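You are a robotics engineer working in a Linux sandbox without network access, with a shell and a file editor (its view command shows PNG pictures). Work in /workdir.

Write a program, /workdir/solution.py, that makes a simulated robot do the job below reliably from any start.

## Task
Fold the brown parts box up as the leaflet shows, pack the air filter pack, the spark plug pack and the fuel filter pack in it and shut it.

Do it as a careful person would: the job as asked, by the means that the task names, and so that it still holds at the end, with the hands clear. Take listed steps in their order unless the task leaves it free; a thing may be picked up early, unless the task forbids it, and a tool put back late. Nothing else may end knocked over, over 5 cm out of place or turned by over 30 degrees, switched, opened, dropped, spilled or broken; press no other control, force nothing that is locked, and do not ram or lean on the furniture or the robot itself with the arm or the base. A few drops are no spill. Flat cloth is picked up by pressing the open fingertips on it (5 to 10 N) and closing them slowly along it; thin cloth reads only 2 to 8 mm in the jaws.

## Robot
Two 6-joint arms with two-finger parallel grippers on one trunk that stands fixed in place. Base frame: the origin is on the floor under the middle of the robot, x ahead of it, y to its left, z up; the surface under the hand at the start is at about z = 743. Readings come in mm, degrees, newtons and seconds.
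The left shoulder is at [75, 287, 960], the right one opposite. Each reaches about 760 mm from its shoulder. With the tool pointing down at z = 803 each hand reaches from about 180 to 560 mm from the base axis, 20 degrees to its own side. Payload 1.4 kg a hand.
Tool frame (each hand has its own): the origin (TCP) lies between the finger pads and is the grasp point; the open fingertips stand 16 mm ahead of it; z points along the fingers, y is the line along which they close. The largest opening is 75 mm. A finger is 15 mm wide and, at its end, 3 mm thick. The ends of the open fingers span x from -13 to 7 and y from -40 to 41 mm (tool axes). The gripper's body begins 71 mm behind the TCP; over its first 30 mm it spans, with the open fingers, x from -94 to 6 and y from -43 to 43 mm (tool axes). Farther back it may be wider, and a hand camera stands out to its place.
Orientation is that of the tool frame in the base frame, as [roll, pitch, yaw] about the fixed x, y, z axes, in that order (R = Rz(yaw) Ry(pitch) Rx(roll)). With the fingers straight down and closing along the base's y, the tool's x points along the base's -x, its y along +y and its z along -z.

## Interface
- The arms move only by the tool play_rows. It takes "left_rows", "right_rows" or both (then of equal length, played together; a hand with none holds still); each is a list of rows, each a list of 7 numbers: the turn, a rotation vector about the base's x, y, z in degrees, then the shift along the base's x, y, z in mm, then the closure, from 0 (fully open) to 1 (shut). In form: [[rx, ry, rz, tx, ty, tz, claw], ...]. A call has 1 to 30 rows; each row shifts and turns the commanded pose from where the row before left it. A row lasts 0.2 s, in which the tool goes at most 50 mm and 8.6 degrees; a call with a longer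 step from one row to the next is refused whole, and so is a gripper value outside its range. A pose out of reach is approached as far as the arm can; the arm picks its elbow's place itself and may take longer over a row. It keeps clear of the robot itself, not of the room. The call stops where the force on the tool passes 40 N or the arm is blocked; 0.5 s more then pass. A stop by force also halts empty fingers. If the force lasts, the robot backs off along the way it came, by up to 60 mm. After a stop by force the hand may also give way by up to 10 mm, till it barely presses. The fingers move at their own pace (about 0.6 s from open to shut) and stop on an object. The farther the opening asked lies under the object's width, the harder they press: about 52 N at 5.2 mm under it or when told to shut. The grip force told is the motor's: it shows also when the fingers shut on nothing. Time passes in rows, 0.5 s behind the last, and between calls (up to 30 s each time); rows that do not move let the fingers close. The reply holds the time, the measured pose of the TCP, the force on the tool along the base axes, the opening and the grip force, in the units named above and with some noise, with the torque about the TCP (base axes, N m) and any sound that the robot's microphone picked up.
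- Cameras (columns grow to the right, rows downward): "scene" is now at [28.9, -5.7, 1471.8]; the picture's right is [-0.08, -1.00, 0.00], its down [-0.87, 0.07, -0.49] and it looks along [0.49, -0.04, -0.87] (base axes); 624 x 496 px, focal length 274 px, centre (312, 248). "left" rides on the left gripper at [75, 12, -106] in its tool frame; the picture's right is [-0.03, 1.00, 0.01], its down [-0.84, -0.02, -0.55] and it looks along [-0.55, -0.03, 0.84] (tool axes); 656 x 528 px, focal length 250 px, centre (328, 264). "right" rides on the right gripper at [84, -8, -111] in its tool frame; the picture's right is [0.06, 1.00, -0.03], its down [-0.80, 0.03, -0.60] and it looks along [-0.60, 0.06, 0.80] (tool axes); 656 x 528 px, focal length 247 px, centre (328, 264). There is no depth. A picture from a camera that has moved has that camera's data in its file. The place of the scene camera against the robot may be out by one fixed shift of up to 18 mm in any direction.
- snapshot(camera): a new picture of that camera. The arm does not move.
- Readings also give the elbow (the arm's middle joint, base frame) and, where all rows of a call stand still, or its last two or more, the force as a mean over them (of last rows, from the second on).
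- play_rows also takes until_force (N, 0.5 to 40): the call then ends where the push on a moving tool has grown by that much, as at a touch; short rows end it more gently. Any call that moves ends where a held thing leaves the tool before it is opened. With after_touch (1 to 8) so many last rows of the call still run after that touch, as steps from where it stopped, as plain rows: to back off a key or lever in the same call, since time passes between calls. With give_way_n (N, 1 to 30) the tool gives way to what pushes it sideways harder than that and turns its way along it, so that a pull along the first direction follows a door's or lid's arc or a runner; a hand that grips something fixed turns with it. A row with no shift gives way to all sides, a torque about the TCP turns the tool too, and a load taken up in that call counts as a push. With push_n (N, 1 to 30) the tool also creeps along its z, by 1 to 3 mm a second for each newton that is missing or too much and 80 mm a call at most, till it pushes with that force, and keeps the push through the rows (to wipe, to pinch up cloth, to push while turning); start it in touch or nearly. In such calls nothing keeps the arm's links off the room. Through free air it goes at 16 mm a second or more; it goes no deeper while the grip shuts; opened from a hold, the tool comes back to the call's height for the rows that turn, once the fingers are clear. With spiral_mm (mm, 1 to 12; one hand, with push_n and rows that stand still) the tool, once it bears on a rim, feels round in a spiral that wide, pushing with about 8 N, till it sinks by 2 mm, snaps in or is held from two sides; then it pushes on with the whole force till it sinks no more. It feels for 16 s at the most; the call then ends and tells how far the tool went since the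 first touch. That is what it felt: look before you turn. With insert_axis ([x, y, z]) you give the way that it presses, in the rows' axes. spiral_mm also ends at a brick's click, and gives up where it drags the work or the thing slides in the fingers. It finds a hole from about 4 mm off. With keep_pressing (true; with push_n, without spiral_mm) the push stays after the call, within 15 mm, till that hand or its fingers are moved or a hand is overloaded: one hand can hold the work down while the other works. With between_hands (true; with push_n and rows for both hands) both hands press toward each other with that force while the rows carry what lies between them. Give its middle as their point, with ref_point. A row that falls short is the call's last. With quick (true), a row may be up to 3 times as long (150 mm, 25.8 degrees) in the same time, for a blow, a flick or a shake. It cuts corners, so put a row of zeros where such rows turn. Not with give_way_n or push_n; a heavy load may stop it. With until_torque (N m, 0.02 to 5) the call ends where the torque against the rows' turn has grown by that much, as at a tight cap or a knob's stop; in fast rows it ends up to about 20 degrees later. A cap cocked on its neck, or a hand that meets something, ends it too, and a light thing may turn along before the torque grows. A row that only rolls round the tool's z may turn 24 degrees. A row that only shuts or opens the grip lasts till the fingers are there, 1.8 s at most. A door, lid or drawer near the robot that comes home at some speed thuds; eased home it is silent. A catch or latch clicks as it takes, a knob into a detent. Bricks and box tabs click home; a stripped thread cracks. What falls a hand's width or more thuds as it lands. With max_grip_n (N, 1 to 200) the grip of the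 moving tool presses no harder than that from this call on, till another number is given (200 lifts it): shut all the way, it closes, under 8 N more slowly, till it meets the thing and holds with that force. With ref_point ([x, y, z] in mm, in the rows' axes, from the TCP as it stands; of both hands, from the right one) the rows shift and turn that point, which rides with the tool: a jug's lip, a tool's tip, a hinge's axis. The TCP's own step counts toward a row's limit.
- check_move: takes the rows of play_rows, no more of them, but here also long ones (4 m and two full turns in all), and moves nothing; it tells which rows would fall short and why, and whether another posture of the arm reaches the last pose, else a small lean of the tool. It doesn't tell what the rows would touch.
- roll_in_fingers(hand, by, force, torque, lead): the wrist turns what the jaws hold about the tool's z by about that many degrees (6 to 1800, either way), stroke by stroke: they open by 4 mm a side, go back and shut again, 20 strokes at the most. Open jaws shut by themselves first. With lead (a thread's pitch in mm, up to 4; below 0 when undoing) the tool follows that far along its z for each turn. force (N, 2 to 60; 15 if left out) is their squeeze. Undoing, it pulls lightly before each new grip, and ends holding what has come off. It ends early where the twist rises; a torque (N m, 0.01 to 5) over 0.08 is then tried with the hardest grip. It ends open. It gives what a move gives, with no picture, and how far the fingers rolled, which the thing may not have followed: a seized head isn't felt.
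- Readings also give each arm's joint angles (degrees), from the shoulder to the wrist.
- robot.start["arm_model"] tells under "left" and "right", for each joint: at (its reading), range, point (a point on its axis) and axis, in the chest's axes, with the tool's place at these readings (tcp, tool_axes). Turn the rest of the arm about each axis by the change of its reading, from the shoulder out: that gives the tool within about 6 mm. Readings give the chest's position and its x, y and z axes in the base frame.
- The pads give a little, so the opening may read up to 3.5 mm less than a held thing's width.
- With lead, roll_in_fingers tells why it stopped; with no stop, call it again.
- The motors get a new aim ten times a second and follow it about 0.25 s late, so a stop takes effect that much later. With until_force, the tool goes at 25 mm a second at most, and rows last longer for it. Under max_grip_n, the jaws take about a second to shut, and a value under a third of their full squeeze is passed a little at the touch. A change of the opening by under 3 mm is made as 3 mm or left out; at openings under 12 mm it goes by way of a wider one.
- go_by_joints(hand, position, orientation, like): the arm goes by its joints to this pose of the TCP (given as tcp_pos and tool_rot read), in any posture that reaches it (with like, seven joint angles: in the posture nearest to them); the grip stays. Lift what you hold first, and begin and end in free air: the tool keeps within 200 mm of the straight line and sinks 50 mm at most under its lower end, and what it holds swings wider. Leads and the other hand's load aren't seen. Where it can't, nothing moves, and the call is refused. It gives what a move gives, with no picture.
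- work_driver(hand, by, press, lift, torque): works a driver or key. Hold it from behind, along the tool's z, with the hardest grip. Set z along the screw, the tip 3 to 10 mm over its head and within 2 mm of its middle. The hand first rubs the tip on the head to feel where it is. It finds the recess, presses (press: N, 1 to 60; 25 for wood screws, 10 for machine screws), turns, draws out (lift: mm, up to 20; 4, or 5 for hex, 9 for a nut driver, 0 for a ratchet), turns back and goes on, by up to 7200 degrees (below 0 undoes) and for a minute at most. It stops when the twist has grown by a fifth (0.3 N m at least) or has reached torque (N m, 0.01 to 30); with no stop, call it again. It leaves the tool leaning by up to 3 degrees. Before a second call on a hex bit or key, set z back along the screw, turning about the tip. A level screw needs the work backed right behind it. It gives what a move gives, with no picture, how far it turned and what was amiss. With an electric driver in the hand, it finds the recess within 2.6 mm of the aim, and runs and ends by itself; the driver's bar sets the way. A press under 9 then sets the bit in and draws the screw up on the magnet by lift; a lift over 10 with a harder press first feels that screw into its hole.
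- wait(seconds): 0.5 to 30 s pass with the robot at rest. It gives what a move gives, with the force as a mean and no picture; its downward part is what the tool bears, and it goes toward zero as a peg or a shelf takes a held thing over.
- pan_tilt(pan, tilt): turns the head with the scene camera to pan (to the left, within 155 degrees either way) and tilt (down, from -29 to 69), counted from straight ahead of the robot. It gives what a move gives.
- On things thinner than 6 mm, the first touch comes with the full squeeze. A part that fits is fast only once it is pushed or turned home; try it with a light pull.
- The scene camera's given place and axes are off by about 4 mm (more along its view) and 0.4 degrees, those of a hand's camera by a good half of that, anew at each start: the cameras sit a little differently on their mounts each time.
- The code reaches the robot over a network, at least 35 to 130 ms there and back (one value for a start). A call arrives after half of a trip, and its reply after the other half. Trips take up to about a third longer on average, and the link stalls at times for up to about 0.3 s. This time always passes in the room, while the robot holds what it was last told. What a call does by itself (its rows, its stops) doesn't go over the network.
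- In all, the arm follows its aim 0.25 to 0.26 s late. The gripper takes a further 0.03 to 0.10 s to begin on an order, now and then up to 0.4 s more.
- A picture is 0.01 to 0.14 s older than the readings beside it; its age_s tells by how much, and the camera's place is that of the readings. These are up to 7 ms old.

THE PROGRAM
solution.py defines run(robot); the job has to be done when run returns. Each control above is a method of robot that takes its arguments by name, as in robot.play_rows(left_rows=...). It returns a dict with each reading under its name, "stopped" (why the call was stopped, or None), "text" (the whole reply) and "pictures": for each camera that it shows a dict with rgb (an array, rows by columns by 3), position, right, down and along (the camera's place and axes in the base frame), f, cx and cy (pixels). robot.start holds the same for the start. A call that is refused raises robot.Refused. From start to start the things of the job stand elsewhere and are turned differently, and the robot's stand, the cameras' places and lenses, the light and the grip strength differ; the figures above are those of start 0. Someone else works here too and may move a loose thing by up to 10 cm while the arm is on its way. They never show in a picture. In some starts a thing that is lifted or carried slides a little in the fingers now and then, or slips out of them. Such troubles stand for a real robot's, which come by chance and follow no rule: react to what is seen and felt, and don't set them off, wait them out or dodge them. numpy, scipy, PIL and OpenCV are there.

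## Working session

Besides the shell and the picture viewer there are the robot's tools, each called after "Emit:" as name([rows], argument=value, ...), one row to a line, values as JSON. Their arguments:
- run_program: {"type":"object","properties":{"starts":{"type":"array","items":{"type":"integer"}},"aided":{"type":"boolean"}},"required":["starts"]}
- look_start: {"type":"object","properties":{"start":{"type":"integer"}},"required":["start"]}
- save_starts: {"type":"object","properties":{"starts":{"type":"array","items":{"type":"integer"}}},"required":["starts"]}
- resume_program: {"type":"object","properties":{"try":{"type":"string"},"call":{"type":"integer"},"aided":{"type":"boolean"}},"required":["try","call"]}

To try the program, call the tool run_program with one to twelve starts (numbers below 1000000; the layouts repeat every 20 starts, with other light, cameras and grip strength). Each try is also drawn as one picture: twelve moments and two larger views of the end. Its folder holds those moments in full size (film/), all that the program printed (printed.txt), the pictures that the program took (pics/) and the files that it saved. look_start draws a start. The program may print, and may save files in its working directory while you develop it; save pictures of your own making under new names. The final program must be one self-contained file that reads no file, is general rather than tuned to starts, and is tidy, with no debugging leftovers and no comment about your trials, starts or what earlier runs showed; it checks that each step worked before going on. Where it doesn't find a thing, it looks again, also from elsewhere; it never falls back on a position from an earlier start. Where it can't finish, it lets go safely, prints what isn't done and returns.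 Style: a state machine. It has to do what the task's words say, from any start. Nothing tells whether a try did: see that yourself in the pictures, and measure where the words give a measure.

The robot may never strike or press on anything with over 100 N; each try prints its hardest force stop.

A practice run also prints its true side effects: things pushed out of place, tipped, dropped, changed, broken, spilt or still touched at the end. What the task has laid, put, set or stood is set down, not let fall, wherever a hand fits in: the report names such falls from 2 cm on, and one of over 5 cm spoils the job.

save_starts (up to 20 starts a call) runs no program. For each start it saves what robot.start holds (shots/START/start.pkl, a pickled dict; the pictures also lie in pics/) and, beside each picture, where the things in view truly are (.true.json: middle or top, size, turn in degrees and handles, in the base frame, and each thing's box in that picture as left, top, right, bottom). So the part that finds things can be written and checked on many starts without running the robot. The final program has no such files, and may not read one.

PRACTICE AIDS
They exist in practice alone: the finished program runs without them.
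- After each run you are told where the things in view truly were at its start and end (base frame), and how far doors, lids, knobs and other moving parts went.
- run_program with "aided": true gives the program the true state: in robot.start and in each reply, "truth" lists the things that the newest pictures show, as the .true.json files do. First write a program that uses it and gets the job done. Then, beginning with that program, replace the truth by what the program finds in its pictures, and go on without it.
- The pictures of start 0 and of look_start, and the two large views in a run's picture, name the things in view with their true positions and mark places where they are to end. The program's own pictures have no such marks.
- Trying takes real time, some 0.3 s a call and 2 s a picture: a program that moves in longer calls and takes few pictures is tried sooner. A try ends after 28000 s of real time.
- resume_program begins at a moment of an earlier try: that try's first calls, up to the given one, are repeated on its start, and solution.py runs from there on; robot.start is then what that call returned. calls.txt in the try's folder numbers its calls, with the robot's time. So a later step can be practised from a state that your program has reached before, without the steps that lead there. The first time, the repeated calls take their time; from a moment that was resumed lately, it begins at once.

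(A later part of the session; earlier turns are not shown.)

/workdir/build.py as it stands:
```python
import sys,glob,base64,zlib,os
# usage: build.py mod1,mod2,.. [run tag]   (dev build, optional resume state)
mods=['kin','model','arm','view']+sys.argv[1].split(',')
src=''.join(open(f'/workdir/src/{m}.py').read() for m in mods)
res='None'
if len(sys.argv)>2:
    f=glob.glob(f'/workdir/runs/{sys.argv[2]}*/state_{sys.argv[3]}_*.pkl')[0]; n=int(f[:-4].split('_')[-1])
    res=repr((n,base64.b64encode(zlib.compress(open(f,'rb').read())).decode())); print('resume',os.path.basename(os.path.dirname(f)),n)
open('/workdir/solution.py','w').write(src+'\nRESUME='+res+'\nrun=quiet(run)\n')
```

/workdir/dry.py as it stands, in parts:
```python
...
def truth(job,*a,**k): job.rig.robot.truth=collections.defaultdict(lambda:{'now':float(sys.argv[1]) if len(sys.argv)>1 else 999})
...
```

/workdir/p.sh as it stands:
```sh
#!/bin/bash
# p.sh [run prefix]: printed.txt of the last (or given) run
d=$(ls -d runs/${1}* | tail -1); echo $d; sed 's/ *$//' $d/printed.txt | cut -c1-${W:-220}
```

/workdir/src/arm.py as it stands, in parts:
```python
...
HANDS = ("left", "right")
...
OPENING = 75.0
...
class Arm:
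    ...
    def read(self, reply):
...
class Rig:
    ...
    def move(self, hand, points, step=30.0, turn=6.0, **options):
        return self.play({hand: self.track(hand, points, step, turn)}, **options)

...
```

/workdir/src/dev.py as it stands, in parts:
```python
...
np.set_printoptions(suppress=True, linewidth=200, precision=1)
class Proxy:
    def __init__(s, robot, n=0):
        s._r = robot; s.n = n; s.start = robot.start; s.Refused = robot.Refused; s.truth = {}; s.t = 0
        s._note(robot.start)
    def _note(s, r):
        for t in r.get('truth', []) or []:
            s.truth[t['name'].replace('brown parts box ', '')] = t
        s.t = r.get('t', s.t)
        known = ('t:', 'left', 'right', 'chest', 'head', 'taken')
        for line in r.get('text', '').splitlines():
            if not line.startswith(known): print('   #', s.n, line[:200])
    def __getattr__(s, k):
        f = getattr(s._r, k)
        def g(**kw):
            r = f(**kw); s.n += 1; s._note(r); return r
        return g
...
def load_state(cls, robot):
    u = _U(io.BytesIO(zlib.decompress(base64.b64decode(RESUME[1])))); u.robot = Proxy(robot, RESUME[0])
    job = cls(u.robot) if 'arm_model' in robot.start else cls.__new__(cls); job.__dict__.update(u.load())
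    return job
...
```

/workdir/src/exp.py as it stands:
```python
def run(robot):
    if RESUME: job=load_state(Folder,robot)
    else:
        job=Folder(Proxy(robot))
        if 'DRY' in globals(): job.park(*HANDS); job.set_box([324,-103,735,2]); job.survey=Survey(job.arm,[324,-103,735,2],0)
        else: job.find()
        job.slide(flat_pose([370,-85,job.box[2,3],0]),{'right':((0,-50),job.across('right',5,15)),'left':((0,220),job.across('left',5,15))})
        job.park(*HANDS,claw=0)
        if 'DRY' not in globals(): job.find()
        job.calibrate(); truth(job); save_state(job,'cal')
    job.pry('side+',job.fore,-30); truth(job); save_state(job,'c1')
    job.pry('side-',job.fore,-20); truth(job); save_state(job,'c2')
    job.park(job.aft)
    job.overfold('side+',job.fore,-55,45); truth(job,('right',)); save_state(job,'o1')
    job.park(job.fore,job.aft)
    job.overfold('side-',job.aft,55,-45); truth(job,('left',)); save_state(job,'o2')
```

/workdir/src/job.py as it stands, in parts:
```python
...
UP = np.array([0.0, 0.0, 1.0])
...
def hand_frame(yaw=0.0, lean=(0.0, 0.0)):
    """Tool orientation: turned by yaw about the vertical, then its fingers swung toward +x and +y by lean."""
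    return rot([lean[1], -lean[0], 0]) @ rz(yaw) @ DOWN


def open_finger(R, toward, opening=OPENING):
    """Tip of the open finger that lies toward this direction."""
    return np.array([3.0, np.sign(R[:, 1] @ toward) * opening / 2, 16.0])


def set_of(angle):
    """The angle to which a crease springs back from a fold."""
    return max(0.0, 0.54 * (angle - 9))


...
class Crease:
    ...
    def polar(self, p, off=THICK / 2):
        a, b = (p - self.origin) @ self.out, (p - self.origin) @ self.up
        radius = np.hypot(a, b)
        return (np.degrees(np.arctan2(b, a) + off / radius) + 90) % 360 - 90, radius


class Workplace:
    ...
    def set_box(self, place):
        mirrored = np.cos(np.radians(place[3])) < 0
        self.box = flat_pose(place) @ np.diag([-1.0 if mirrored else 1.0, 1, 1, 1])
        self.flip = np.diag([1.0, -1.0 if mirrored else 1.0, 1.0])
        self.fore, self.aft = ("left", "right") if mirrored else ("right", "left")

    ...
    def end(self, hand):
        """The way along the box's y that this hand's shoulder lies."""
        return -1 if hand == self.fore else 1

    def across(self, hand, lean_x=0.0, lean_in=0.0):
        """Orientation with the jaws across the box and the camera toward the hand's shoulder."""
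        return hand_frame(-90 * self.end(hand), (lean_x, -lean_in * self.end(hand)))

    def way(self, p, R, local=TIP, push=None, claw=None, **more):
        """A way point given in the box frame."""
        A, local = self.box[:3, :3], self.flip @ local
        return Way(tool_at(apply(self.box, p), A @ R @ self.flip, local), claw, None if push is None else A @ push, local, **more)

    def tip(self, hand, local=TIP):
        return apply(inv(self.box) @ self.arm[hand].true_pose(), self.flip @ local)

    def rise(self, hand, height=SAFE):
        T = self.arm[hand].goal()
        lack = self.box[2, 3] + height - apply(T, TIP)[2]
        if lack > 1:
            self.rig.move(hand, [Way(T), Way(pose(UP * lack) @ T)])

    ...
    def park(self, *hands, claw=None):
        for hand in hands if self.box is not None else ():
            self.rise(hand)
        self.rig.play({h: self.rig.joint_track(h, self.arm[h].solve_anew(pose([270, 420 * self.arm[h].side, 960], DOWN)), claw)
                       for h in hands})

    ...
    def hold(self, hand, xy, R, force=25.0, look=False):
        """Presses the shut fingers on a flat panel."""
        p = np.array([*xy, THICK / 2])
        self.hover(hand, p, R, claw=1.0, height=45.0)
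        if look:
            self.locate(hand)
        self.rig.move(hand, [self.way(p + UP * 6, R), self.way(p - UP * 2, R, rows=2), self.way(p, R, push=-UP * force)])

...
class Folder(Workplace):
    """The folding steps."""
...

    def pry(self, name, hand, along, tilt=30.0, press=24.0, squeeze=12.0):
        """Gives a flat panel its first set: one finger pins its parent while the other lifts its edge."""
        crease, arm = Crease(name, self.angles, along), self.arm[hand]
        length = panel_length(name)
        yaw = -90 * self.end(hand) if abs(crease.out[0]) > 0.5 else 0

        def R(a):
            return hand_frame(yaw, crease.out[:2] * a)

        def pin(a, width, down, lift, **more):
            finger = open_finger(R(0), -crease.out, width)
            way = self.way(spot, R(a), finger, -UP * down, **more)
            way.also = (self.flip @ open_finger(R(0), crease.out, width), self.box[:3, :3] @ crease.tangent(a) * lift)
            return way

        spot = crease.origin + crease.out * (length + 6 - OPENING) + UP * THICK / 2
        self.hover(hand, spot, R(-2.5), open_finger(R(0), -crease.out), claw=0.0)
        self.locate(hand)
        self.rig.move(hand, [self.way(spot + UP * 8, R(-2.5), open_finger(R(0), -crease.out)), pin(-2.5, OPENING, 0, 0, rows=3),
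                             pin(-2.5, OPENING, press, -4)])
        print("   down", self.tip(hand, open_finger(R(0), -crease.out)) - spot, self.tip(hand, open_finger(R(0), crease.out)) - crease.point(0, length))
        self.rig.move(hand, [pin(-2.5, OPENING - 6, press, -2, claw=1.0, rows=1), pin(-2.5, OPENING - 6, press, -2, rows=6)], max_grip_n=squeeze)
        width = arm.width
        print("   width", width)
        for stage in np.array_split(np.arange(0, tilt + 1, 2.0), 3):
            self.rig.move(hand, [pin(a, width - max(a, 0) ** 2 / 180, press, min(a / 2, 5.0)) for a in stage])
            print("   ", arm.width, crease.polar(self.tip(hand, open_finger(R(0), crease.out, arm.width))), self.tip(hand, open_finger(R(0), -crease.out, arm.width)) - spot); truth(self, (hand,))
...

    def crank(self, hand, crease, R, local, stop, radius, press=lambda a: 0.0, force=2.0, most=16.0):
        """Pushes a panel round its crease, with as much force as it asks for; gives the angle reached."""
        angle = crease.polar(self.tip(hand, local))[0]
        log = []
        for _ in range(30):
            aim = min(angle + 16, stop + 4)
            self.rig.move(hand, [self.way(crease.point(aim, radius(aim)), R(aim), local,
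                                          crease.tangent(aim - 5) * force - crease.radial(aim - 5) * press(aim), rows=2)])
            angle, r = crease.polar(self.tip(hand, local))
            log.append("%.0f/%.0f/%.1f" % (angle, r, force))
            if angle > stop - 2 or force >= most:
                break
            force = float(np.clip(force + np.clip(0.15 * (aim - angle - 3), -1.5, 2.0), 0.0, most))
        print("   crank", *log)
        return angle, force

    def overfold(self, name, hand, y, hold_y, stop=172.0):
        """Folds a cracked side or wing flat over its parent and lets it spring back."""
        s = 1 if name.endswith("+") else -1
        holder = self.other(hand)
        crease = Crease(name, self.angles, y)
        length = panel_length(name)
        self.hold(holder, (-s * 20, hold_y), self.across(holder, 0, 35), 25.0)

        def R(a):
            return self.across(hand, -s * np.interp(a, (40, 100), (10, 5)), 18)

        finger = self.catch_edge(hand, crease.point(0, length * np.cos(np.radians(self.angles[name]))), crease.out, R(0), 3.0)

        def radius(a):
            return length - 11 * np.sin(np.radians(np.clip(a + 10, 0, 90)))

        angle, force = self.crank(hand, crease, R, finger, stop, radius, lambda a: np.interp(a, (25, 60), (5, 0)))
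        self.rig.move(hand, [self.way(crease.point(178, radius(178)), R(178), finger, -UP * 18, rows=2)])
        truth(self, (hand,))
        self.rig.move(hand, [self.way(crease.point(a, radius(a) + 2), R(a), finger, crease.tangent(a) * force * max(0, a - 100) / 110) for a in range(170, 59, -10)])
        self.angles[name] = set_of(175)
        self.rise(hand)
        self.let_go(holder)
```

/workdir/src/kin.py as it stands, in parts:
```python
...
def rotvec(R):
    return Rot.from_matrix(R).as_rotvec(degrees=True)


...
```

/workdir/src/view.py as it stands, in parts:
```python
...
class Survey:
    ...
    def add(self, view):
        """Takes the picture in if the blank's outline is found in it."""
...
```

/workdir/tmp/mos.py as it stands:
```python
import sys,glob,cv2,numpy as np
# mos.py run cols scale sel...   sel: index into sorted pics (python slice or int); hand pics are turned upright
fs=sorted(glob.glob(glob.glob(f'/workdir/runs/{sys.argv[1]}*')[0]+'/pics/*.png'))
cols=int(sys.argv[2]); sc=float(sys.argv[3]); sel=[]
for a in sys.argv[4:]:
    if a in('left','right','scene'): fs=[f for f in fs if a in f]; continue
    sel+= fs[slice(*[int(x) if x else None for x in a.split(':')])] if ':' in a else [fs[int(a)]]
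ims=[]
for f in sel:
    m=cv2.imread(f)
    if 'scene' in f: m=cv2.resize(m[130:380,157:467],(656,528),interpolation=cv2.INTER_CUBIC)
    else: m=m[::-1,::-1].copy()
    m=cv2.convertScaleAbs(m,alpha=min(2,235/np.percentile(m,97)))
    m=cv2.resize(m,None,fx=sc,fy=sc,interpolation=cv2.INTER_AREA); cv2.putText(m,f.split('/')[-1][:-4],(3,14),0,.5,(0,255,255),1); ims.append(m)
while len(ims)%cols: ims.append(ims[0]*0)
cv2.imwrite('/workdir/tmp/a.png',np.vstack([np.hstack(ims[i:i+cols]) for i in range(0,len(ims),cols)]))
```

```bash
cd /workdir && python3 - <<'E'
s=open('src/job.py').read()
s=s.replace("self.hold(holder, (-s * 20, hold_y), self.across(holder, 0, 35), 25.0)","self.hold(holder, (-s * 45, hold_y), self.across(holder, 15 if s > 0 else -8, 35), 27.0)")
open('src/job.py','w').write(s)
s=open('src/exp.py').read()
s=s.replace("job.park(job.aft)\n","job.park(job.fore)\n").replace("-55,45)","-55,40)").replace("job.aft,55,-45","job.aft,55,-40")
open('src/exp.py','w').write(s)
E
python3 build.py job,dev,exp; python3 dry.py
```

```text
crank:918<overfold:944<run:1011 left body right body 5; right body left body 7;
overfold:945<run:1011 left body right body 5; right body left body 7;
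overfold:947<run:1011 left body right body 2; right body left body 2;
crank:918<overfold:944<run:1013 left body right body 1; right body left body 2;
overfold:945<run:1013 left body right body 2; right body left body 2;
overfold:947<run:1013 left body right body 0; right body left body 0;
dry done
```

```bash
cd /workdir && sed -i 's/(40, 100), (10, 5)), 18)/(40, 100), (10, 5)), np.interp(a, (40, 120), (18, 28)))/' src/job.py && python3 build.py job,dev,exp; python3 dry.py
```

```text
dry done
```

Emit:
run_program(starts=[1], aided=true)

```text
start 1: the program ran to its end; ended at 200 s after 132 calls; force stops 0; side effects: none; picture: runs/022_start1/film.png
truly, at the start (base frame, mm): brown parts box middle [324.0, -103.0, 734.0], turned 2.0 degrees; air filter pack middle [324.0, -352.0, 743.0], turned 176.0 degrees; brown parts box inside top [324.0, -101.0, 735.0], turned 2.0 degrees; spark plug pack middle [484.0, -377.0, 745.0], turned -32.0 degrees; fuel filter pack middle [420.0, 356.0, 744.0], turned -130.0 degrees; brown parts box inner wall middle [328.0, -270.0, 734.0], turned to -0.0 degrees (shut 90.0, open 0.0); brown parts box wall top middle [327.0, -241.0, 734.0], turned to -0.0 degrees (shut 90.0, open 0.0); brown parts box lid middle [318.0, 109.0, 734.0], turned to 0.0 degrees (shut 90.0, open 0.0); brown parts box front wall middle [327.0, -211.0, 734.0], turned to -0.0 degrees (shut 90.0, open 0.0); brown parts box back wall middle [321.0, 6.0, 734.0], turned to -0.0 degrees (shut 90.0, open 0.0); brown parts box left lid wing middle [205.0, 109.0, 734.0], turned to 0.0 degrees (shut 90.0, open 0.0); brown parts box left back ear middle [198.0, 2.0, 734.0], turned to 0.0 degrees (shut 90.0, open 0.0); brown parts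 box right front ear middle [450.0, -207.0, 734.0], turned to -0.0 degrees (shut 90.0, open 0.0); brown parts box lid flap middle [315.0, 207.0, 734.0], turned to 0.0 degrees (shut 90.0, open 0.0); brown parts box left front ear middle [204.0, -213.0, 734.0], turned to -0.0 degrees (shut 90.0, open 0.0); brown parts box right lid wing middle [430.0, 115.0, 734.0], turned to 0.0 degrees (shut 90.0, open 0.0)
truly, at the end (base frame, mm): brown parts box middle [400.0, -80.0, 734.0], turned 5.0 degrees; air filter pack middle [324.0, -352.0, 743.0], turned 176.0 degrees; brown parts box inside top [400.0, -78.0, 735.0], turned 5.0 degrees; spark plug pack middle [484.0, -377.0, 745.0], turned -32.0 degrees; brown parts box front wall middle [410.0, -187.0, 734.0], turned to 0.0 degrees (shut 90.0, open 0.0); brown parts box wall top middle [413.0, -217.0, 734.0], turned to -0.0 degrees (shut 90.0, open 0.0); brown parts box right side middle [522.0, -68.0, 740.0], turned to 13.2 degrees (shut 90.0, open 0.0); brown parts box right front ear middle [532.0, -176.0, 740.0], turned to -0.0 degrees (shut 90.0, open 0.0); brown parts box inner wall middle [415.0, -246.0, 734.0], turned to 0.0 degrees (shut 90.0, open 0.0); brown parts box left back ear middle [268.0, 16.0, 734.0], turned to 0.0 degrees (shut 90.0, open 0.0); brown parts box left side middle [277.0, -91.0, 734.0], turned to 0.0 degrees (shut 90.0, open 0.0); brown parts box back wall middle [390.0, 28.0, 734.0], turned to 0.0 degrees (shut 90.0, open 0.0); brown parts box left front ear middle [287.0, -198.0, 734.0], turned to 0.1 degrees (shut 90.0, open 0.0); brown parts box right back ear middle [512.0, 39.0, 740.0], turned to 0.0 degrees (shut 90.0, open 0.0); brown parts box left lid wing middle [268.0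, 124.0, 734.0], turned to 0.0 degrees (shut 90.0, open 0.0); brown parts box lid middle [381.0, 131.0, 734.0], turned to -0.0 degrees (shut 90.0, open 0.0)
truly, parts that move: brown parts box inner wall turns from 90 (shut) to 0 (open) degrees: -0 at the start, -0 to -0 on the way, 0 at the end; brown parts box wall top turns from 90 (shut) to 0 (open) degrees: -0 at the start, -0 to -0 on the way, -0 at the end; brown parts box lid turns from 90 (shut) to 0 (open) degrees: 0 at the start, 0 to 0 on the way, -0 at the end; brown parts box front wall turns from 90 (shut) to 0 (open) degrees: -0 at the start, -0 to 0.1 on the way, 0 at the end; brown parts box back wall turns from 90 (shut) to 0 (open) degrees: -0 at the start, -0 to -0 on the way, 0 at the end; brown parts box left lid wing turns from 90 (shut) to 0 (open) degrees: 0 at the start, 0 to 0 on the way, 0 at the end; brown parts box left back ear turns from 90 (shut) to 0 (open) degrees: 0 at the start, 0 to 0 on the way, 0 at the end; brown parts box right front ear turns from 90 (shut) to 0 (open) degrees: -0 at the start, -0 to -0 on the way, -0 at the end
```

```bash
cd /workdir && W=400 ./p.sh
```

```text
runs/022_start1
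blank [ 332. -102.  742.    2.] 0.7154064 0.754325259515571
   slide lag [30.3 10.4  0. ] [35.8 -1.1  0. ] [-3.4 -1.7  6.7] [ 1.1 -3.9  3.6]
blank [359. -90. 742.   0.] 0.96323735 1.0
left 0.98 left 0.97 left 0.96 left 1.0 right 0.99 right 0.98 right 0.93 right 1.0 [-1.2  1.4 -0.6  4.7  2.6 -3.8 -3.5  0.2  3.2 -0.1 -0.2 -0.1]
[ 2.1 -0.6  0.7 -1.1  0.7  0.9  1.1  0.2 -1.6  0.1 -0.1  0. ]
[349.7 -78.  733.6   1.5]
T n49 355 -89 734 1 0
== saved cal call 49 t 78.9
   locate right 0.98 109 [0.6 1.  0. ] [-0.2  0.1 -0.7] []
   down [ 0.8 -0.1 -2.5] [ 6.8 -0.7 -3. ]
   width 65.5
    64.8 (np.float64(14.844152256206115), np.float64(51.00074846015654)) [ 1.8  1.1 -0.8]
T n56 356 -89 734 1 0 side+=16
    63.6 (np.float64(26.759793620203936), np.float64(49.54700205595499)) [ 0.8  1.1 -1.2]
T n58 356 -89 734 1 0 side+=28
    40.0 (np.float64(43.81199531436289), np.float64(29.792900840425727)) [ 3.5  0.7 -1.4]
T n60 355 -89 734 1 0 side+=13
T n64 356 -88 734 1 0 side+=13
== saved c1 call 64 t 100.3
   locate right 0.87 95 [ 0.8 -1.6  0.1] [1.6 0.3 0.6] []
   down [-0.4  2.7  1.4] [-6.3  2.4  1.1]
   width 54.4
    31.1 (np.float64(26.987762864815053), np.float64(17.95661923692077)) [-1.7  4.1  1.6]
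T n71 373 -85 734 2 0 side+=13
    0.0 (np.float64(174.79230047633848), np.float64(22.089478398512124)) [ 5.8 10.9  2. ]
T n73 381 -82 734 3 0 side+=13
    0.0 (np.float64(177.33675319194185), np.float64(34.142574591061155)) [18.  13.   1.6]
T n75 391 -79 734 4 0 side+=13
T n79 400 -80 734 5 0 side+=13
== saved c2 call 79 t 118.5
   locate right 0.21 154 [ 2.5  0.8 -2.3] [-1.5 -0.8 -2.1] []
   edge [ 9.1  1.3 12.9]
   crank 45/49/2.0 52/78/0.5 58/73/1.5 66/66/2.5 76/61/3.2 89/56/3.7 102/55/3.7 115/53/3.7 122/50/3.7 134/51/4.6 139/48/4.8 150/50/5.9 155/46/6.2 163/46/7.5 169/44/8.2 173/46/8.8
T n105 400 -80 734 5 0 side+=13
T n109 400 -80 734 5 0 side+=13
== saved o1 call 109 t 161.7
   locate left 0.26 122 [-1.9  1.9 -0.1] [-2.3 -0.2 -1.8] []
   edge [-6.6  0.7  4.7]
   crank 77/41/2.0 92/42/0.5 104/42/0.1 117/44/0.3 130/42/0.3 144/41/0.2 158/40/0.2 172/41/0.0
T n128 400 -80 734 5 0 side+=13
T n132 400 -80 734 5 0 side+=13
== saved o2 call 132 t 199.4
```

```bash
cd /workdir && ls runs/022_start1/pics | tr '\n' ' '; python3 tmp/mos.py 022 3 0.6 right 4:10
```

```text
000_left.json 000_left.png 000_right.json 000_right.png 000_scene.json 000_scene.png 003_scene.json 003_scene.png 025_scene.json 025_scene.png 029_left.json 029_left.png 032_left.json 032_left.png 036_left.json 036_left.png 040_left.json 040_left.png 046_right.json 046_right.png 050_right.json 050_right.png 054_right.json 054_right.png 057_right.json 057_right.png 061_scene.json 061_scene.png 064_right.json 064_right.png 069_right.json 069_right.png 072_right.json 072_right.png 074_right.json 074_right.png 079_scene.json 079_scene.png 082_right.json 082_right.png 087_right.json 087_right.png 090_right.json 090_right.png 092_right.json 092_right.png 097_scene.json 097_scene.png 106_right.json 106_right.png 127_right.json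 127_right.png 132_right.json 132_right.png 142_left.json 142_left.png 154_left.json 154_left.png 159_left.json 159_left.png 
```

View /workdir/tmp/a.png

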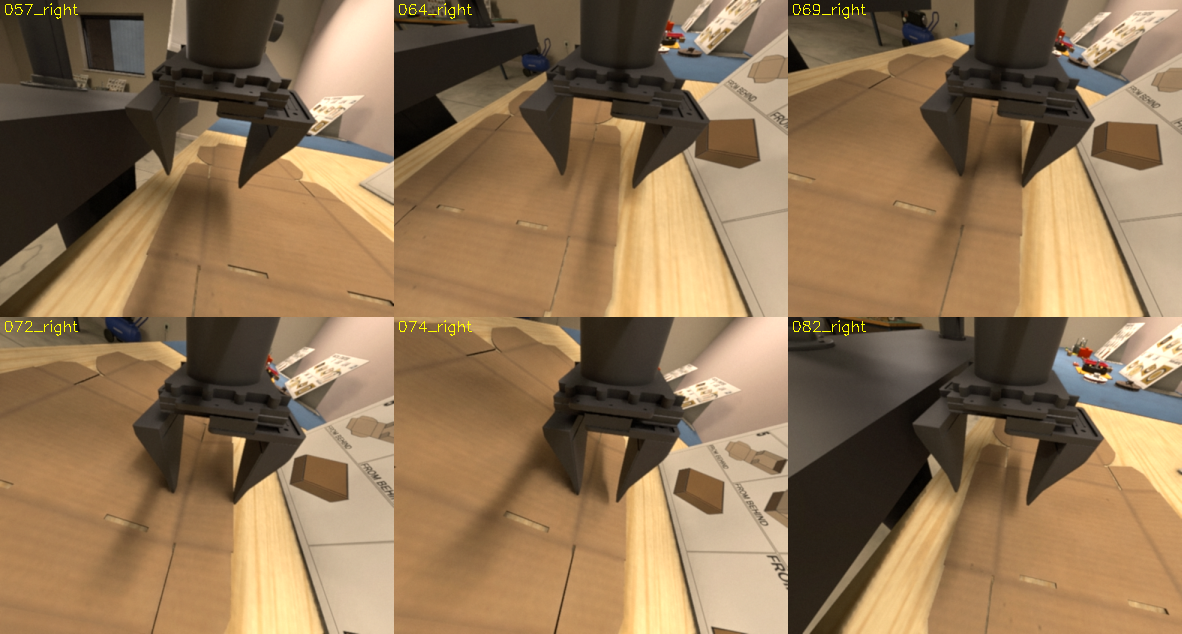

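```bash
cd /workdir && python3 - <<'E'
from PIL import Image
ims=[Image.open(f'runs/022_start1/pics/{n}_right.png').crop((130,150,490,400)).resize((720,500),Image.LANCZOS) for n in ('087','072')]
o=Image.new('RGB',(1440,500)); o.paste(ims[0],(0,0)); o.paste(ims[1],(720,0)); o.save('tmp/a.png')
E
sed -n 66,72p runs/022_start1/calls.txt | cut -c1-200
```

```text
66 103.7 s play_rows
67 104.0 s snapshot
68 106.0 s play_rows
69 108.1 s play_rows
70 110.0 s play_rows
71 110.1 s snapshot
72 111.8 s play_rows
```

View /workdir/tmp/a.png

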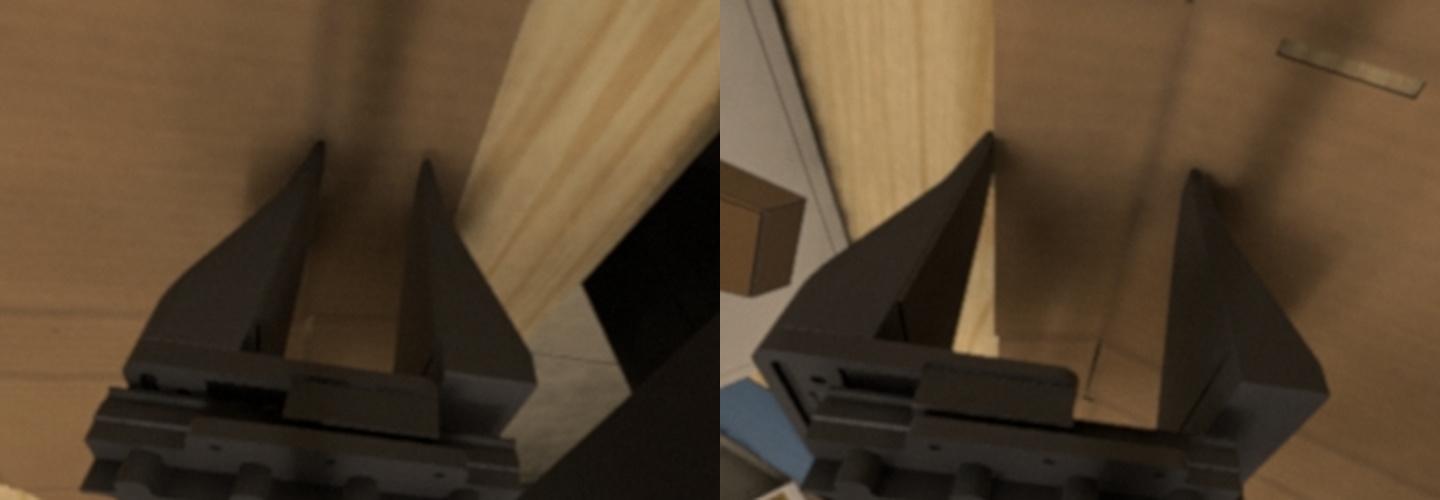

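```bash
cd /workdir
python3 - <<'E'
s=open('src/job.py').read()
a=s.index("        self.rig.move(hand, [self.way(spot + UP * 8, R(-2.5)"); b=s.index("    def crank(")
new='''        self.rig.move(hand, [self.way(spot + UP * 9, R(-2.5), open_finger(R(0), -crease.out)), pin(-2.5, OPENING, 0, 0, rows=3)])
        for tilt in tilts:
            self.rig.move(hand, [pin(-2.5, OPENING, press - 6, -10, rows=3)])
            self.rig.move(hand, [pin(-2.5, OPENING - 8, press, -8, claw=1 - (OPENING - 20) / OPENING), pin(-2.5, OPENING - 8, press, -8, rows=6)], max_grip_n=squeeze)
            width = arm.width
            self.rig.move(hand, [pin(a, width - a ** 2 / 200, press, min(a, 5.0)) for a in np.arange(0, tilt + 1, 3.0)])
            print("   pry", width, arm.width, *np.round(crease.polar(self.tip(hand, open_finger(R(0), crease.out, arm.width)))), self.tip(hand, open_finger(R(0), -crease.out, arm.width)) - spot); truth(self, (hand,))
            reached = crease.polar(self.tip(hand, open_finger(R(0), crease.out, arm.width)))[0]
            self.rig.move(hand, [pin(a, width - a ** 2 / 200, press, 2.0) for a in np.arange(tilt - 6, 5, -6)] + [pin(5, OPENING, press, 0, claw=0.0), pin(5, OPENING, press, 0, rows=2)])
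        self.rig.move(hand, [pin(5, OPENING, 0, 0)], max_grip_n=200)
        self.angles[name] = set_of(reached)
        self.rise(hand)

'''
s=s[:a]+new+s[b:]
s=s.replace("tilt=30.0, press=24.0","tilts=(21, 33), press=24.0")
open('src/job.py','w').write(s)
E
python3 build.py job,dev,exp; python3 dry.py; python3 build.py job,dev,exp 022 cal
```

```text
dry done
resume 022_start1 49
```

Emit:
resume_program(try="022_start1", call=49, aided=true)

```text
start 1: the program ran to its end; ended at 213 s after 93 calls; force stops 0; side effects: none; picture: runs/023_start1/film.png
truly, at the start (base frame, mm): brown parts box middle [324.0, -103.0, 734.0], turned 2.0 degrees; air filter pack middle [324.0, -352.0, 743.0], turned 176.0 degrees; brown parts box inside top [324.0, -101.0, 735.0], turned 2.0 degrees; spark plug pack middle [484.0, -377.0, 745.0], turned -32.0 degrees; fuel filter pack middle [420.0, 356.0, 744.0], turned -130.0 degrees; brown parts box inner wall middle [328.0, -270.0, 734.0], turned to -0.0 degrees (shut 90.0, open 0.0); brown parts box wall top middle [327.0, -241.0, 734.0], turned to -0.0 degrees (shut 90.0, open 0.0); brown parts box lid middle [318.0, 109.0, 734.0], turned to 0.0 degrees (shut 90.0, open 0.0); brown parts box front wall middle [327.0, -211.0, 734.0], turned to -0.0 degrees (shut 90.0, open 0.0); brown parts box back wall middle [321.0, 6.0, 734.0], turned to -0.0 degrees (shut 90.0, open 0.0); brown parts box left lid wing middle [205.0, 109.0, 734.0], turned to 0.0 degrees (shut 90.0, open 0.0); brown parts box left back ear middle [198.0, 2.0, 734.0], turned to 0.0 degrees (shut 90.0, open 0.0); brown parts box right front ear middle [450.0, -207.0, 734.0], turned to -0.0 degrees (shut 90.0, open 0.0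); brown parts box lid flap middle [315.0, 207.0, 734.0], turned to 0.0 degrees (shut 90.0, open 0.0); brown parts box left front ear middle [204.0, -213.0, 734.0], turned to -0.0 degrees (shut 90.0, open 0.0); brown parts box right lid wing middle [430.0, 115.0, 734.0], turned to 0.0 degrees (shut 90.0, open 0.0)
truly, at the end (base frame, mm): brown parts box middle [346.0, -96.0, 734.0], turned 0.0 degrees; air filter pack middle [324.0, -352.0, 743.0], turned 176.0 degrees; brown parts box inside top [346.0, -95.0, 735.0], turned 0.0 degrees; spark plug pack middle [484.0, -377.0, 745.0], turned -32.0 degrees; brown parts box right side middle [467.0, -97.0, 745.0], turned to 23.5 degrees (shut 90.0, open 0.0); brown parts box right front ear middle [467.0, -204.0, 744.0], turned to 0.0 degrees (shut 90.0, open 0.0); brown parts box front wall middle [346.0, -205.0, 734.0], turned to 0.0 degrees (shut 90.0, open 0.0); brown parts box wall top middle [346.0, -234.0, 734.0], turned to -0.0 degrees (shut 90.0, open 0.0); brown parts box right back ear middle [468.0, 11.0, 745.0], turned to 0.0 degrees (shut 90.0, open 0.0); brown parts box inner wall middle [346.0, -264.0, 734.0], turned to -0.0 degrees (shut 90.0, open 0.0); brown parts box back wall middle [347.0, 12.0, 734.0], turned to -0.0 degrees (shut 90.0, open 0.0); brown parts box left back ear middle [224.0, 12.0, 734.0], turned to 0.0 degrees (shut 90.0, open 0.0); brown parts box left side middle [223.0, -96.0, 734.0], turned to 0.0 degrees (shut 90.0, open 0.0); brown parts box left front ear middle [223.0, -203.0, 734.0], turned to 0.0 degrees (shut 90.0, open 0.0); brown parts box left lid wing middle [235.0, 119.0, 734.0], turned to 0.0 degrees (shut 90.0, open 0.0); brown parts box right lid wing middle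 [460.0, 118.0, 734.0], turned to 0.0 degrees (shut 90.0, open 0.0)
truly, parts that move: brown parts box inner wall turns from 90 (shut) to 0 (open) degrees: -0 at the start, -0 to -0 on the way, -0 at the end; brown parts box wall top turns from 90 (shut) to 0 (open) degrees: -0 at the start, -0 to -0 on the way, -0 at the end; brown parts box lid turns from 90 (shut) to 0 (open) degrees: 0 at the start, 0 to 0 on the way, -0 at the end; brown parts box front wall turns from 90 (shut) to 0 (open) degrees: -0 at the start, -0 to -0 on the way, 0 at the end; brown parts box back wall turns from 90 (shut) to 0 (open) degrees: -0 at the start, -0 to -0 on the way, -0 at the end; brown parts box left lid wing turns from 90 (shut) to 0 (open) degrees: 0 at the start, 0 to 0 on the way, 0 at the end; brown parts box left back ear turns from 90 (shut) to 0 (open) degrees: 0 at the start, 0 to 0 on the way, 0 at the end; brown parts box right front ear turns from 90 (shut) to 0 (open) degrees: -0 at the start, -0 to -0 on the way, 0 at the end
```

```bash
cd /workdir && W=400 ./p.sh
```

```text
runs/023_start1
   locate right 0.97 110 [ 0.4  0.7 -0. ] [-0.3  0.2 -0.6] []
   pry 66.2 62.5 28.0 50.0 [ 2.1  2.  -1.3]
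T n57 357 -89 734 1 0 side+=30
   pry 63.6 55.1 43.0 43.0 [ 2.4 -0.  -2.7]
T n62 356 -89 734 1 0 side+=53
T n66 356 -89 734 1 0 side+=24
== saved c1 call 66 t 105.5
   locate right 0.83 93 [-3.2 -1.2  0.1] [-2.2  0.5 -1.2] []
   pry 58.5 55.1 62.0 17.0 [28.7 15.4  0.9]
T n74 359 -88 734 1 0 side-=1 side+=23
   pry 55.9 55.5 95.0 24.0 [35.7 15.5  0.9]
T n79 355 -92 734 1 0 side+=23
T n83 346 -96 734 0 0 side+=23
== saved c2 call 83 t 129.3
   locate right 0.62 156 [-3.3 -0.8 -0.7] [2.9 0.9 0.2] []
   edge [ 7.1  3.1 17.6]
   crank 54/56/2.0 61/75/0.5 67/74/1.3 76/68/2.4 87/63/3.0 99/61/3.3 111/59/3.4 119/58/3.6 129/57/4.3 138/56/4.8 141/54/5.4 153/58/6.8 158/52/7.0 163/50/8.3 168/52/9.5 170/54/10.2
T n109 346 -96 734 0 0 side+=24
T n113 346 -96 734 0 0 side+=24
== saved o1 call 113 t 172.4
   locate left 0.38 125 [-4.2 -2.6  0.5] [ 1.6  3.5 -1.2] []
   edge [-9.2 -1.9 73.6]
   crank 76/116/2.0 81/116/1.3 85/118/2.6 90/117/3.9 95/118/5.0 100/118/6.3 105/119/7.5 108/117/8.7 112/117/10.2 116/116/11.6 118/111/12.9 121/110/14.5 124/109/16.0 125/105/16.0
T n138 346 -96 734 0 0 side+=24
T n142 346 -96 734 0 0 side+=24
== saved o2 call 142 t 213.2
```

```bash
cd /workdir && ls runs/023_start1 runs/023_start1/film runs/023_start1/pics | tr '\n' ' '
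```

```text
runs/023_start1: calls.txt film film.png pics printed.txt solution.py state_c1_66.pkl state_c2_83.pkl state_o1_113.pkl state_o2_142.pkl  runs/023_start1/film: 00_0s.png 01_21s.png 02_39s.png 03_58s.png 04_76s.png 05_92s.png 06_105s.png 07_119s.png 08_136s.png 09_161s.png 10_191s.png 11_213s.png  runs/023_start1/pics: 062_scene.json 062_scene.png 065_right.json 065_right.png 072_right.json 072_right.png 078_right.json 078_right.png 083_scene.json 083_scene.png 086_right.json 086_right.png 092_right.json 092_right.png 098_right.json 098_right.png 103_scene.json 103_scene.png 112_right.json 112_right.png 133_right.json 133_right.png 138_right.json 138_right.png 147_left.json 147_left.png 166_left.json 166_left.png 171_left.json 171_left.png 
```

View /workdir/runs/023_start1/film.png

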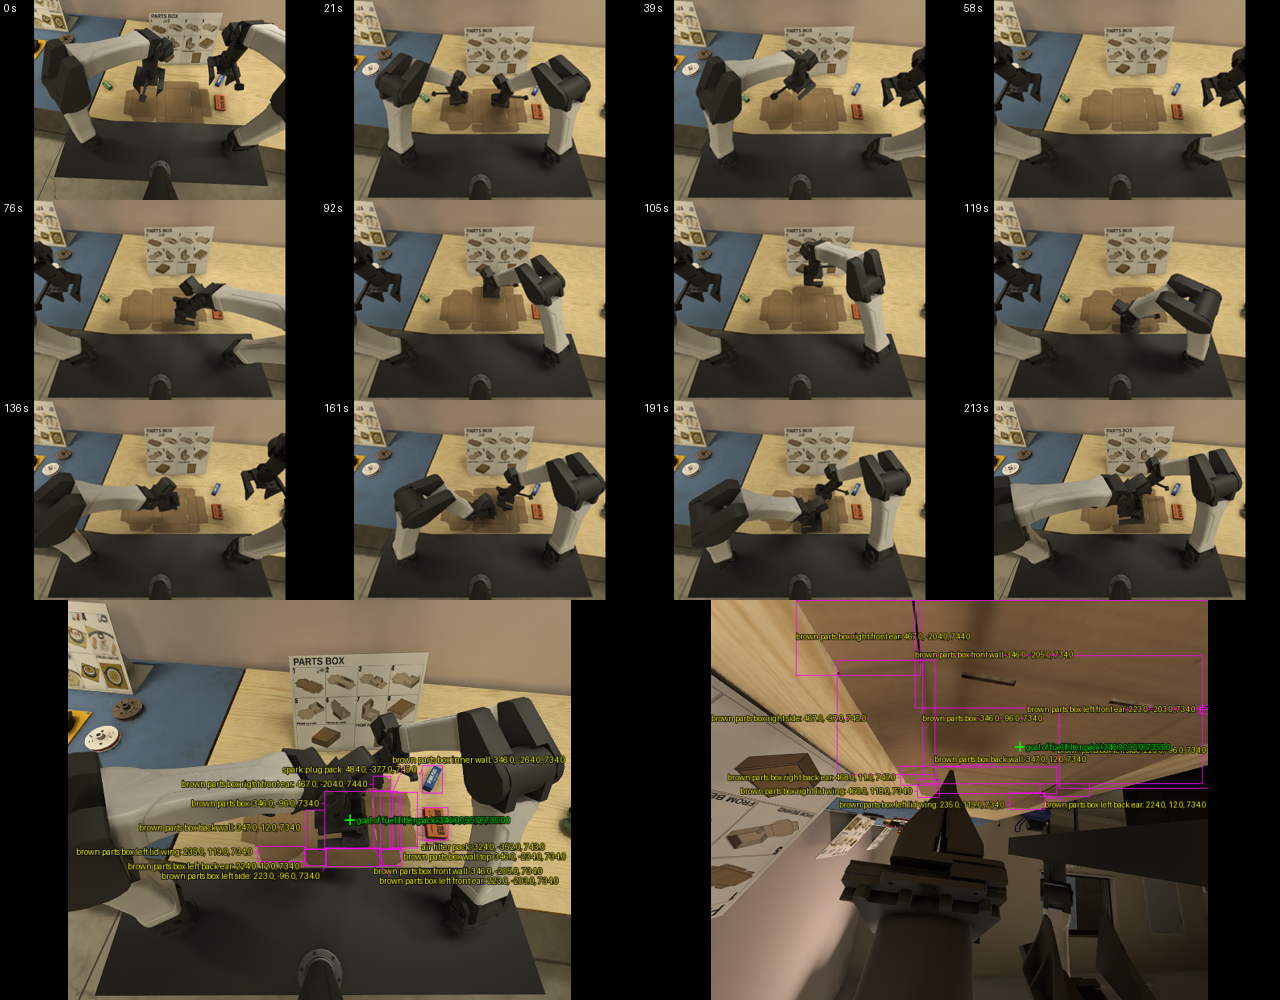

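```bash
cd /workdir && python3 - <<'E'
s=open('src/dev.py').read()
s=s.replace("known = ('t:', 'left', 'right', 'chest', 'head', 'taken')","known = ('t:', 'chest', 'head', 'taken') + tuple(h + k for h in ('left_', 'right_') for k in ('tcp_pos', 'tool_rot', 'contact_force', 'wrist_torque', 'grip_', 'joint a', 'elbow', 'mean force'))")
s=s.replace("""            r = f(**kw); s.n += 1; s._note(r); return r""","""            if k == 'play_rows' and CHECK:
                t = s._r.check_move(**{a: b for a, b in kw.items() if a.endswith('rows')})['text']; s.n += 1
                if t not in s.__dict__.setdefault('seen', set()): print('   ?', s.n, t[:420].replace(chr(10), '|')); s.seen.add(t)
            r = f(**kw); s.n += 1; s._note(r); return r""")
s=s.replace("class Proxy:","CHECK = False\nclass Proxy:")
open('src/dev.py','w').write(s)
open('src/exp2.py','w').write('''
CHECK=True
def run(robot):
    job=load_state(Folder,robot)
    job.pry('side-',job.fore,-20,tilts=(21,)); truth(job)
    job.park(job.fore)
    job.overfold('side+',job.fore,-55,40)
''')
E
python3 build.py job,dev,exp2 023 c1
```

```text
resume 023_start1 66
```

Emit:
resume_program(try="023_start1", call=66, aided=true)

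```text
start 1: the program ran to its end; ended at 168 s after 79 calls; force stops 0; side effects: none; picture: runs/024_start1/film.png
truly, at the start (base frame, mm): brown parts box middle [324.0, -103.0, 734.0], turned 2.0 degrees; air filter pack middle [324.0, -352.0, 743.0], turned 176.0 degrees; brown parts box inside top [324.0, -101.0, 735.0], turned 2.0 degrees; spark plug pack middle [484.0, -377.0, 745.0], turned -32.0 degrees; fuel filter pack middle [420.0, 356.0, 744.0], turned -130.0 degrees; brown parts box inner wall middle [328.0, -270.0, 734.0], turned to -0.0 degrees (shut 90.0, open 0.0); brown parts box wall top middle [327.0, -241.0, 734.0], turned to -0.0 degrees (shut 90.0, open 0.0); brown parts box lid middle [318.0, 109.0, 734.0], turned to 0.0 degrees (shut 90.0, open 0.0); brown parts box front wall middle [327.0, -211.0, 734.0], turned to -0.0 degrees (shut 90.0, open 0.0); brown parts box back wall middle [321.0, 6.0, 734.0], turned to -0.0 degrees (shut 90.0, open 0.0); brown parts box left lid wing middle [205.0, 109.0, 734.0], turned to 0.0 degrees (shut 90.0, open 0.0); brown parts box left back ear middle [198.0, 2.0, 734.0], turned to 0.0 degrees (shut 90.0, open 0.0); brown parts box right front ear middle [450.0, -207.0, 734.0], turned to -0.0 degrees (shut 90.0, open 0.0); brown parts box lid flap middle [315.0, 207.0, 734.0], turned to 0.0 degrees (shut 90.0, open 0.0); brown parts box left front ear middle [204.0, -213.0, 734.0], turned to -0.0 degrees (shut 90.0, open 0.0); brown parts box right lid wing middle [430.0, 115.0, 734.0], turned to 0.0 degrees (shut 90.0, open 0.0)
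truly, at the end (base frame, mm): brown parts box middle [349.0, -93.0, 734.0], turned 0.0 degrees; air filter pack middle [324.0, -352.0, 743.0], turned 176.0 degrees; brown parts box inside top [349.0, -91.0, 735.0], turned 0.0 degrees; spark plug pack middle [484.0, -377.0, 745.0], turned -32.0 degrees; fuel filter pack middle [420.0, 356.0, 744.0], turned -130.0 degrees; brown parts box back wall middle [349.0, 15.0, 734.0], turned to 0.0 degrees (shut 90.0, open 0.0); brown parts box left back ear middle [226.0, 15.0, 734.0], turned to 0.0 degrees (shut 90.0, open 0.0); brown parts box left side middle [226.0, -93.0, 734.0], turned to 1.2 degrees (shut 90.0, open 0.0); brown parts box right side middle [470.0, -93.0, 745.0], turned to 23.7 degrees (shut 90.0, open 0.0); brown parts box right front ear middle [470.0, -200.0, 745.0], turned to 0.0 degrees (shut 90.0, open 0.0); brown parts box lid middle [349.0, 118.0, 734.0], turned to -0.0 degrees (shut 90.0, open 0.0); brown parts box front wall middle [349.0, -201.0, 734.0], turned to 0.0 degrees (shut 90.0, open 0.0); brown parts box left lid wing middle [237.0, 122.0, 734.0], turned to 0.0 degrees (shut 90.0, open 0.0); brown parts box right back ear middle [470.0, 15.0, 745.0], turned to 0.0 degrees (shut 90.0, open 0.0); brown parts box left front ear middle [226.0, -200.0, 734.0], turned to 0.0 degrees (shut 90.0, open 0.0); brown parts box wall top middle [349.0, -231.0, 734.0], turned to -0.0 degrees (shut 90.0, open 0.0)
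truly, parts that move: brown parts box inner wall turns from 90 (shut) to 0 (open) degrees: -0 at the start, -0 to -0 on the way, -0 at the end; brown parts box wall top turns from 90 (shut) to 0 (open) degrees: -0 at the start, -0 to -0 on the way, -0 at the end; brown parts box lid turns from 90 (shut) to 0 (open) degrees: 0 at the start, 0 to 0 on the way, -0 at the end; brown parts box front wall turns from 90 (shut) to 0 (open) degrees: -0 at the start, -0 to -0 on the way, 0 at the end; brown parts box back wall turns from 90 (shut) to 0 (open) degrees: -0 at the start, -0 to -0 on the way, 0 at the end; brown parts box left lid wing turns from 90 (shut) to 0 (open) degrees: 0 at the start, 0 to 0 on the way, 0 at the end; brown parts box left back ear turns from 90 (shut) to 0 (open) degrees: 0 at the start, 0 to 0 on the way, 0 at the end; brown parts box right front ear turns from 90 (shut) to 0 (open) degrees: -0 at the start, -0 to -0 on the way, 0 at the end
```

```bash
cd /workdir && W=450 ./p.sh | head -30
```

```text
runs/024_start1
   ? 67 every row is in reach
   # 68 right joints allow a turn about the tool's z of: [160.0, -80.0]
   # 70 right joints allow a turn about the tool's z of: [160.0, 0.0]
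   locate right 0.84 92 [-3.3 -1.2  0.2] [-2.1  0.5 -1.2] []
   # 73 right joints allow a turn about the tool's z of: [40.0, 0.0]
   ? 74 right hand would fall short: row 3, 4, 5, 6 (row 3: the arm would meet the robot's body; short by 8.0 mm and 1.0 degrees; no clear posture reaches the last pose from here; it does with the tool turned by [-15.0, 0.0, 1.0] degrees about the base axes)
   # 75 right hand out of reach, approached as far as the arm can: row 3 (row 3: the arm would meet the robot's body; short by 7.0 mm and 1.0 degrees)
   # 75 right joints allow a turn about the tool's z of: [40.0, 0.0]
   ? 76 right hand would fall short: row 1 (row 1: the arm would meet the robot's body; short by 8.0 mm and 3.0 degrees; no clear posture reaches the last pose from here; it does with the tool turned by [-11.0, -11.0, 1.0] degrees about the base axes)
   # 77 right hand out of reach, approached as far as the arm can: row 1 (row 1: the arm would meet the robot's body; short by 8.0 mm and 3.0 degrees)
   # 77 right joints allow a turn about the tool's z of: [40.0, 0.0]
   # 79 right joints allow a turn about the tool's z of: [180.0, -60.0]
   pry 63.3 56.2 60.0 17.0 [29.2 16.7  1.2]
T n80 356 -89 734 1 0 side-=1 side+=23
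   # 82 right joints allow a turn about the tool's z of: [170.0, 0.0]
   # 84 right joints allow a turn about the tool's z of: [170.0, -20.0]
   # 86 right joints allow a turn about the tool's z of: [170.0, -80.0]
T n87 349 -93 734 0 0 side-=1 side+=23
   # 89 right joints allow a turn about the tool's z of: [140.0, -100.0]
   # 91 left joints allow a turn about the tool's z of: [90.0, -150.0]
   # 93 left joints allow a turn about the tool's z of: [90.0, -150.0]
   # 95 left joints allow a turn about the tool's z of: [20.0, -20.0]
   # 97 right joints allow a turn about the tool's z of: [190.0, -40.0]
   # 99 right joints allow a turn about the tool's z of: [190.0, -40.0]
   locate right 0.63 158 [-2.6 -2.  -0.7] [ 0.8  0.4 -0.4] []
   # 102 right joints allow a turn about the tool's z of: [190.0, -40.0]
   edge [ 6.5  3.6 16.4]
   # 104 right joints allow a turn about the tool's z of: [190.0, -50.0]
   # 106 right joints allow a turn about the tool's z of: [190.0, -50.0]
```

```bash
cd /workdir && ls runs/024_start1/pics | grep png | tr '\n' ' '; ls runs/024_start1/film; python3 - <<'E'
from PIL import Image
import glob
f=sorted(glob.glob('/workdir/runs/024_start1/pics/*right.png'))[2]
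g=sorted(glob.glob('/workdir/runs/024_start1/film/*.png'))[-3]
a=Image.open(f); b=Image.open(g); print(f,g,b.size)
o=Image.new('RGB',(a.width+b.width,max(a.height,b.height))); o.paste(a,(0,0)); o.paste(b,(a.width,0)); o.save('/workdir/tmp/a.png')
E
```

```text
085_scene.png 090_right.png 100_right.png 108_scene.png 123_right.png 165_right.png 00_79s.png
01_85s.png
02_100s.png
03_105s.png
04_106s.png
05_112s.png
06_121s.png
07_128s.png
08_136s.png
09_143s.png
10_160s.png
11_168s.png
/workdir/runs/024_start1/pics/123_right.png /workdir/runs/024_start1/film/09_143s.png (640, 400)
```

View /workdir/tmp/a.png

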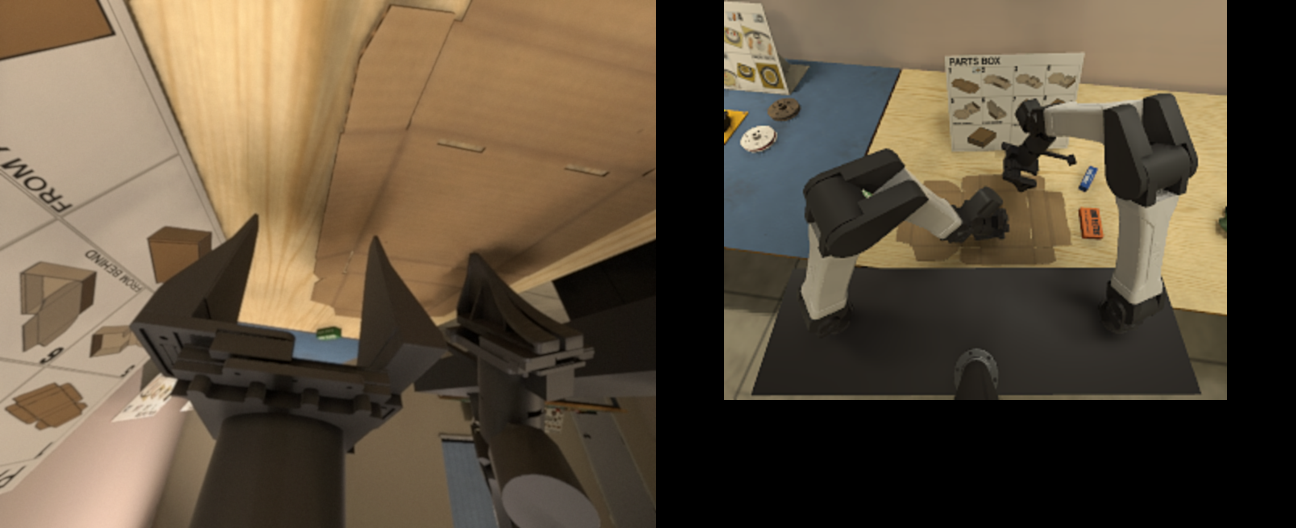

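```bash
cd /workdir
sed -i "s/'joint a', 'elbow', 'mean force'))/'joint a', 'elbow', 'mean force')) + ('left joints allow', 'right joints allow')/" src/dev.py
cat > src/exp2.py <<'E'
import re
def run(robot):
    job=Folder(Proxy(robot)); job.park(*HANDS); job.set_box([0,0,735,0])
    out=[]
    for hand in ('right','left'):
      a=job.arm[hand]; e=job.end(hand)
      for yaw,lx,li in ((90,0,0),(90,10,0),(90,-10,0),(90,0,20),(90,10,20),(90,0,35),(45,0,0),(0,0,0),(0,0,25),(0,-20,0)):
        R=hand_frame(-e*yaw,(lx,-e*li)); line=[]
        for z in (0,60):
          for y in (300,200,100,0,-100)[hand=='left':]:
            T=job.way([380,y*e,z],R).T
            rows=[[*rotvec(T[:3,:3]@a.aim[:3,:3].T).tolist(),*(T[:3,3]-a.aim[:3,3]).tolist(),0]]+[[0,0,0,-8,0,0,0]]*29
            t=robot.check_move(**{hand+'_rows':rows})['text']
            m=re.search(r'\(row (\d+): ([^;]*)',t)
            if m: x=380-8*(int(m.group(1))-2); line.append('%d%s'%(x,'b' if 'body' in m.group(2) else 'j' if 'joint' in m.group(2) else '?')); out.append((hand,R,y*e,z,x,m.group(2)))
            else: line.append('-')
          line.append('|')
        if hand=='right' or li==20: print(hand,yaw,lx,li,*line)
    print({o[-1] for o in out})
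    pickle.dump((out,robot.start),open('keep.pkl','wb'))
E
python3 build.py job,dev,exp2
```

```text
(no output)
```

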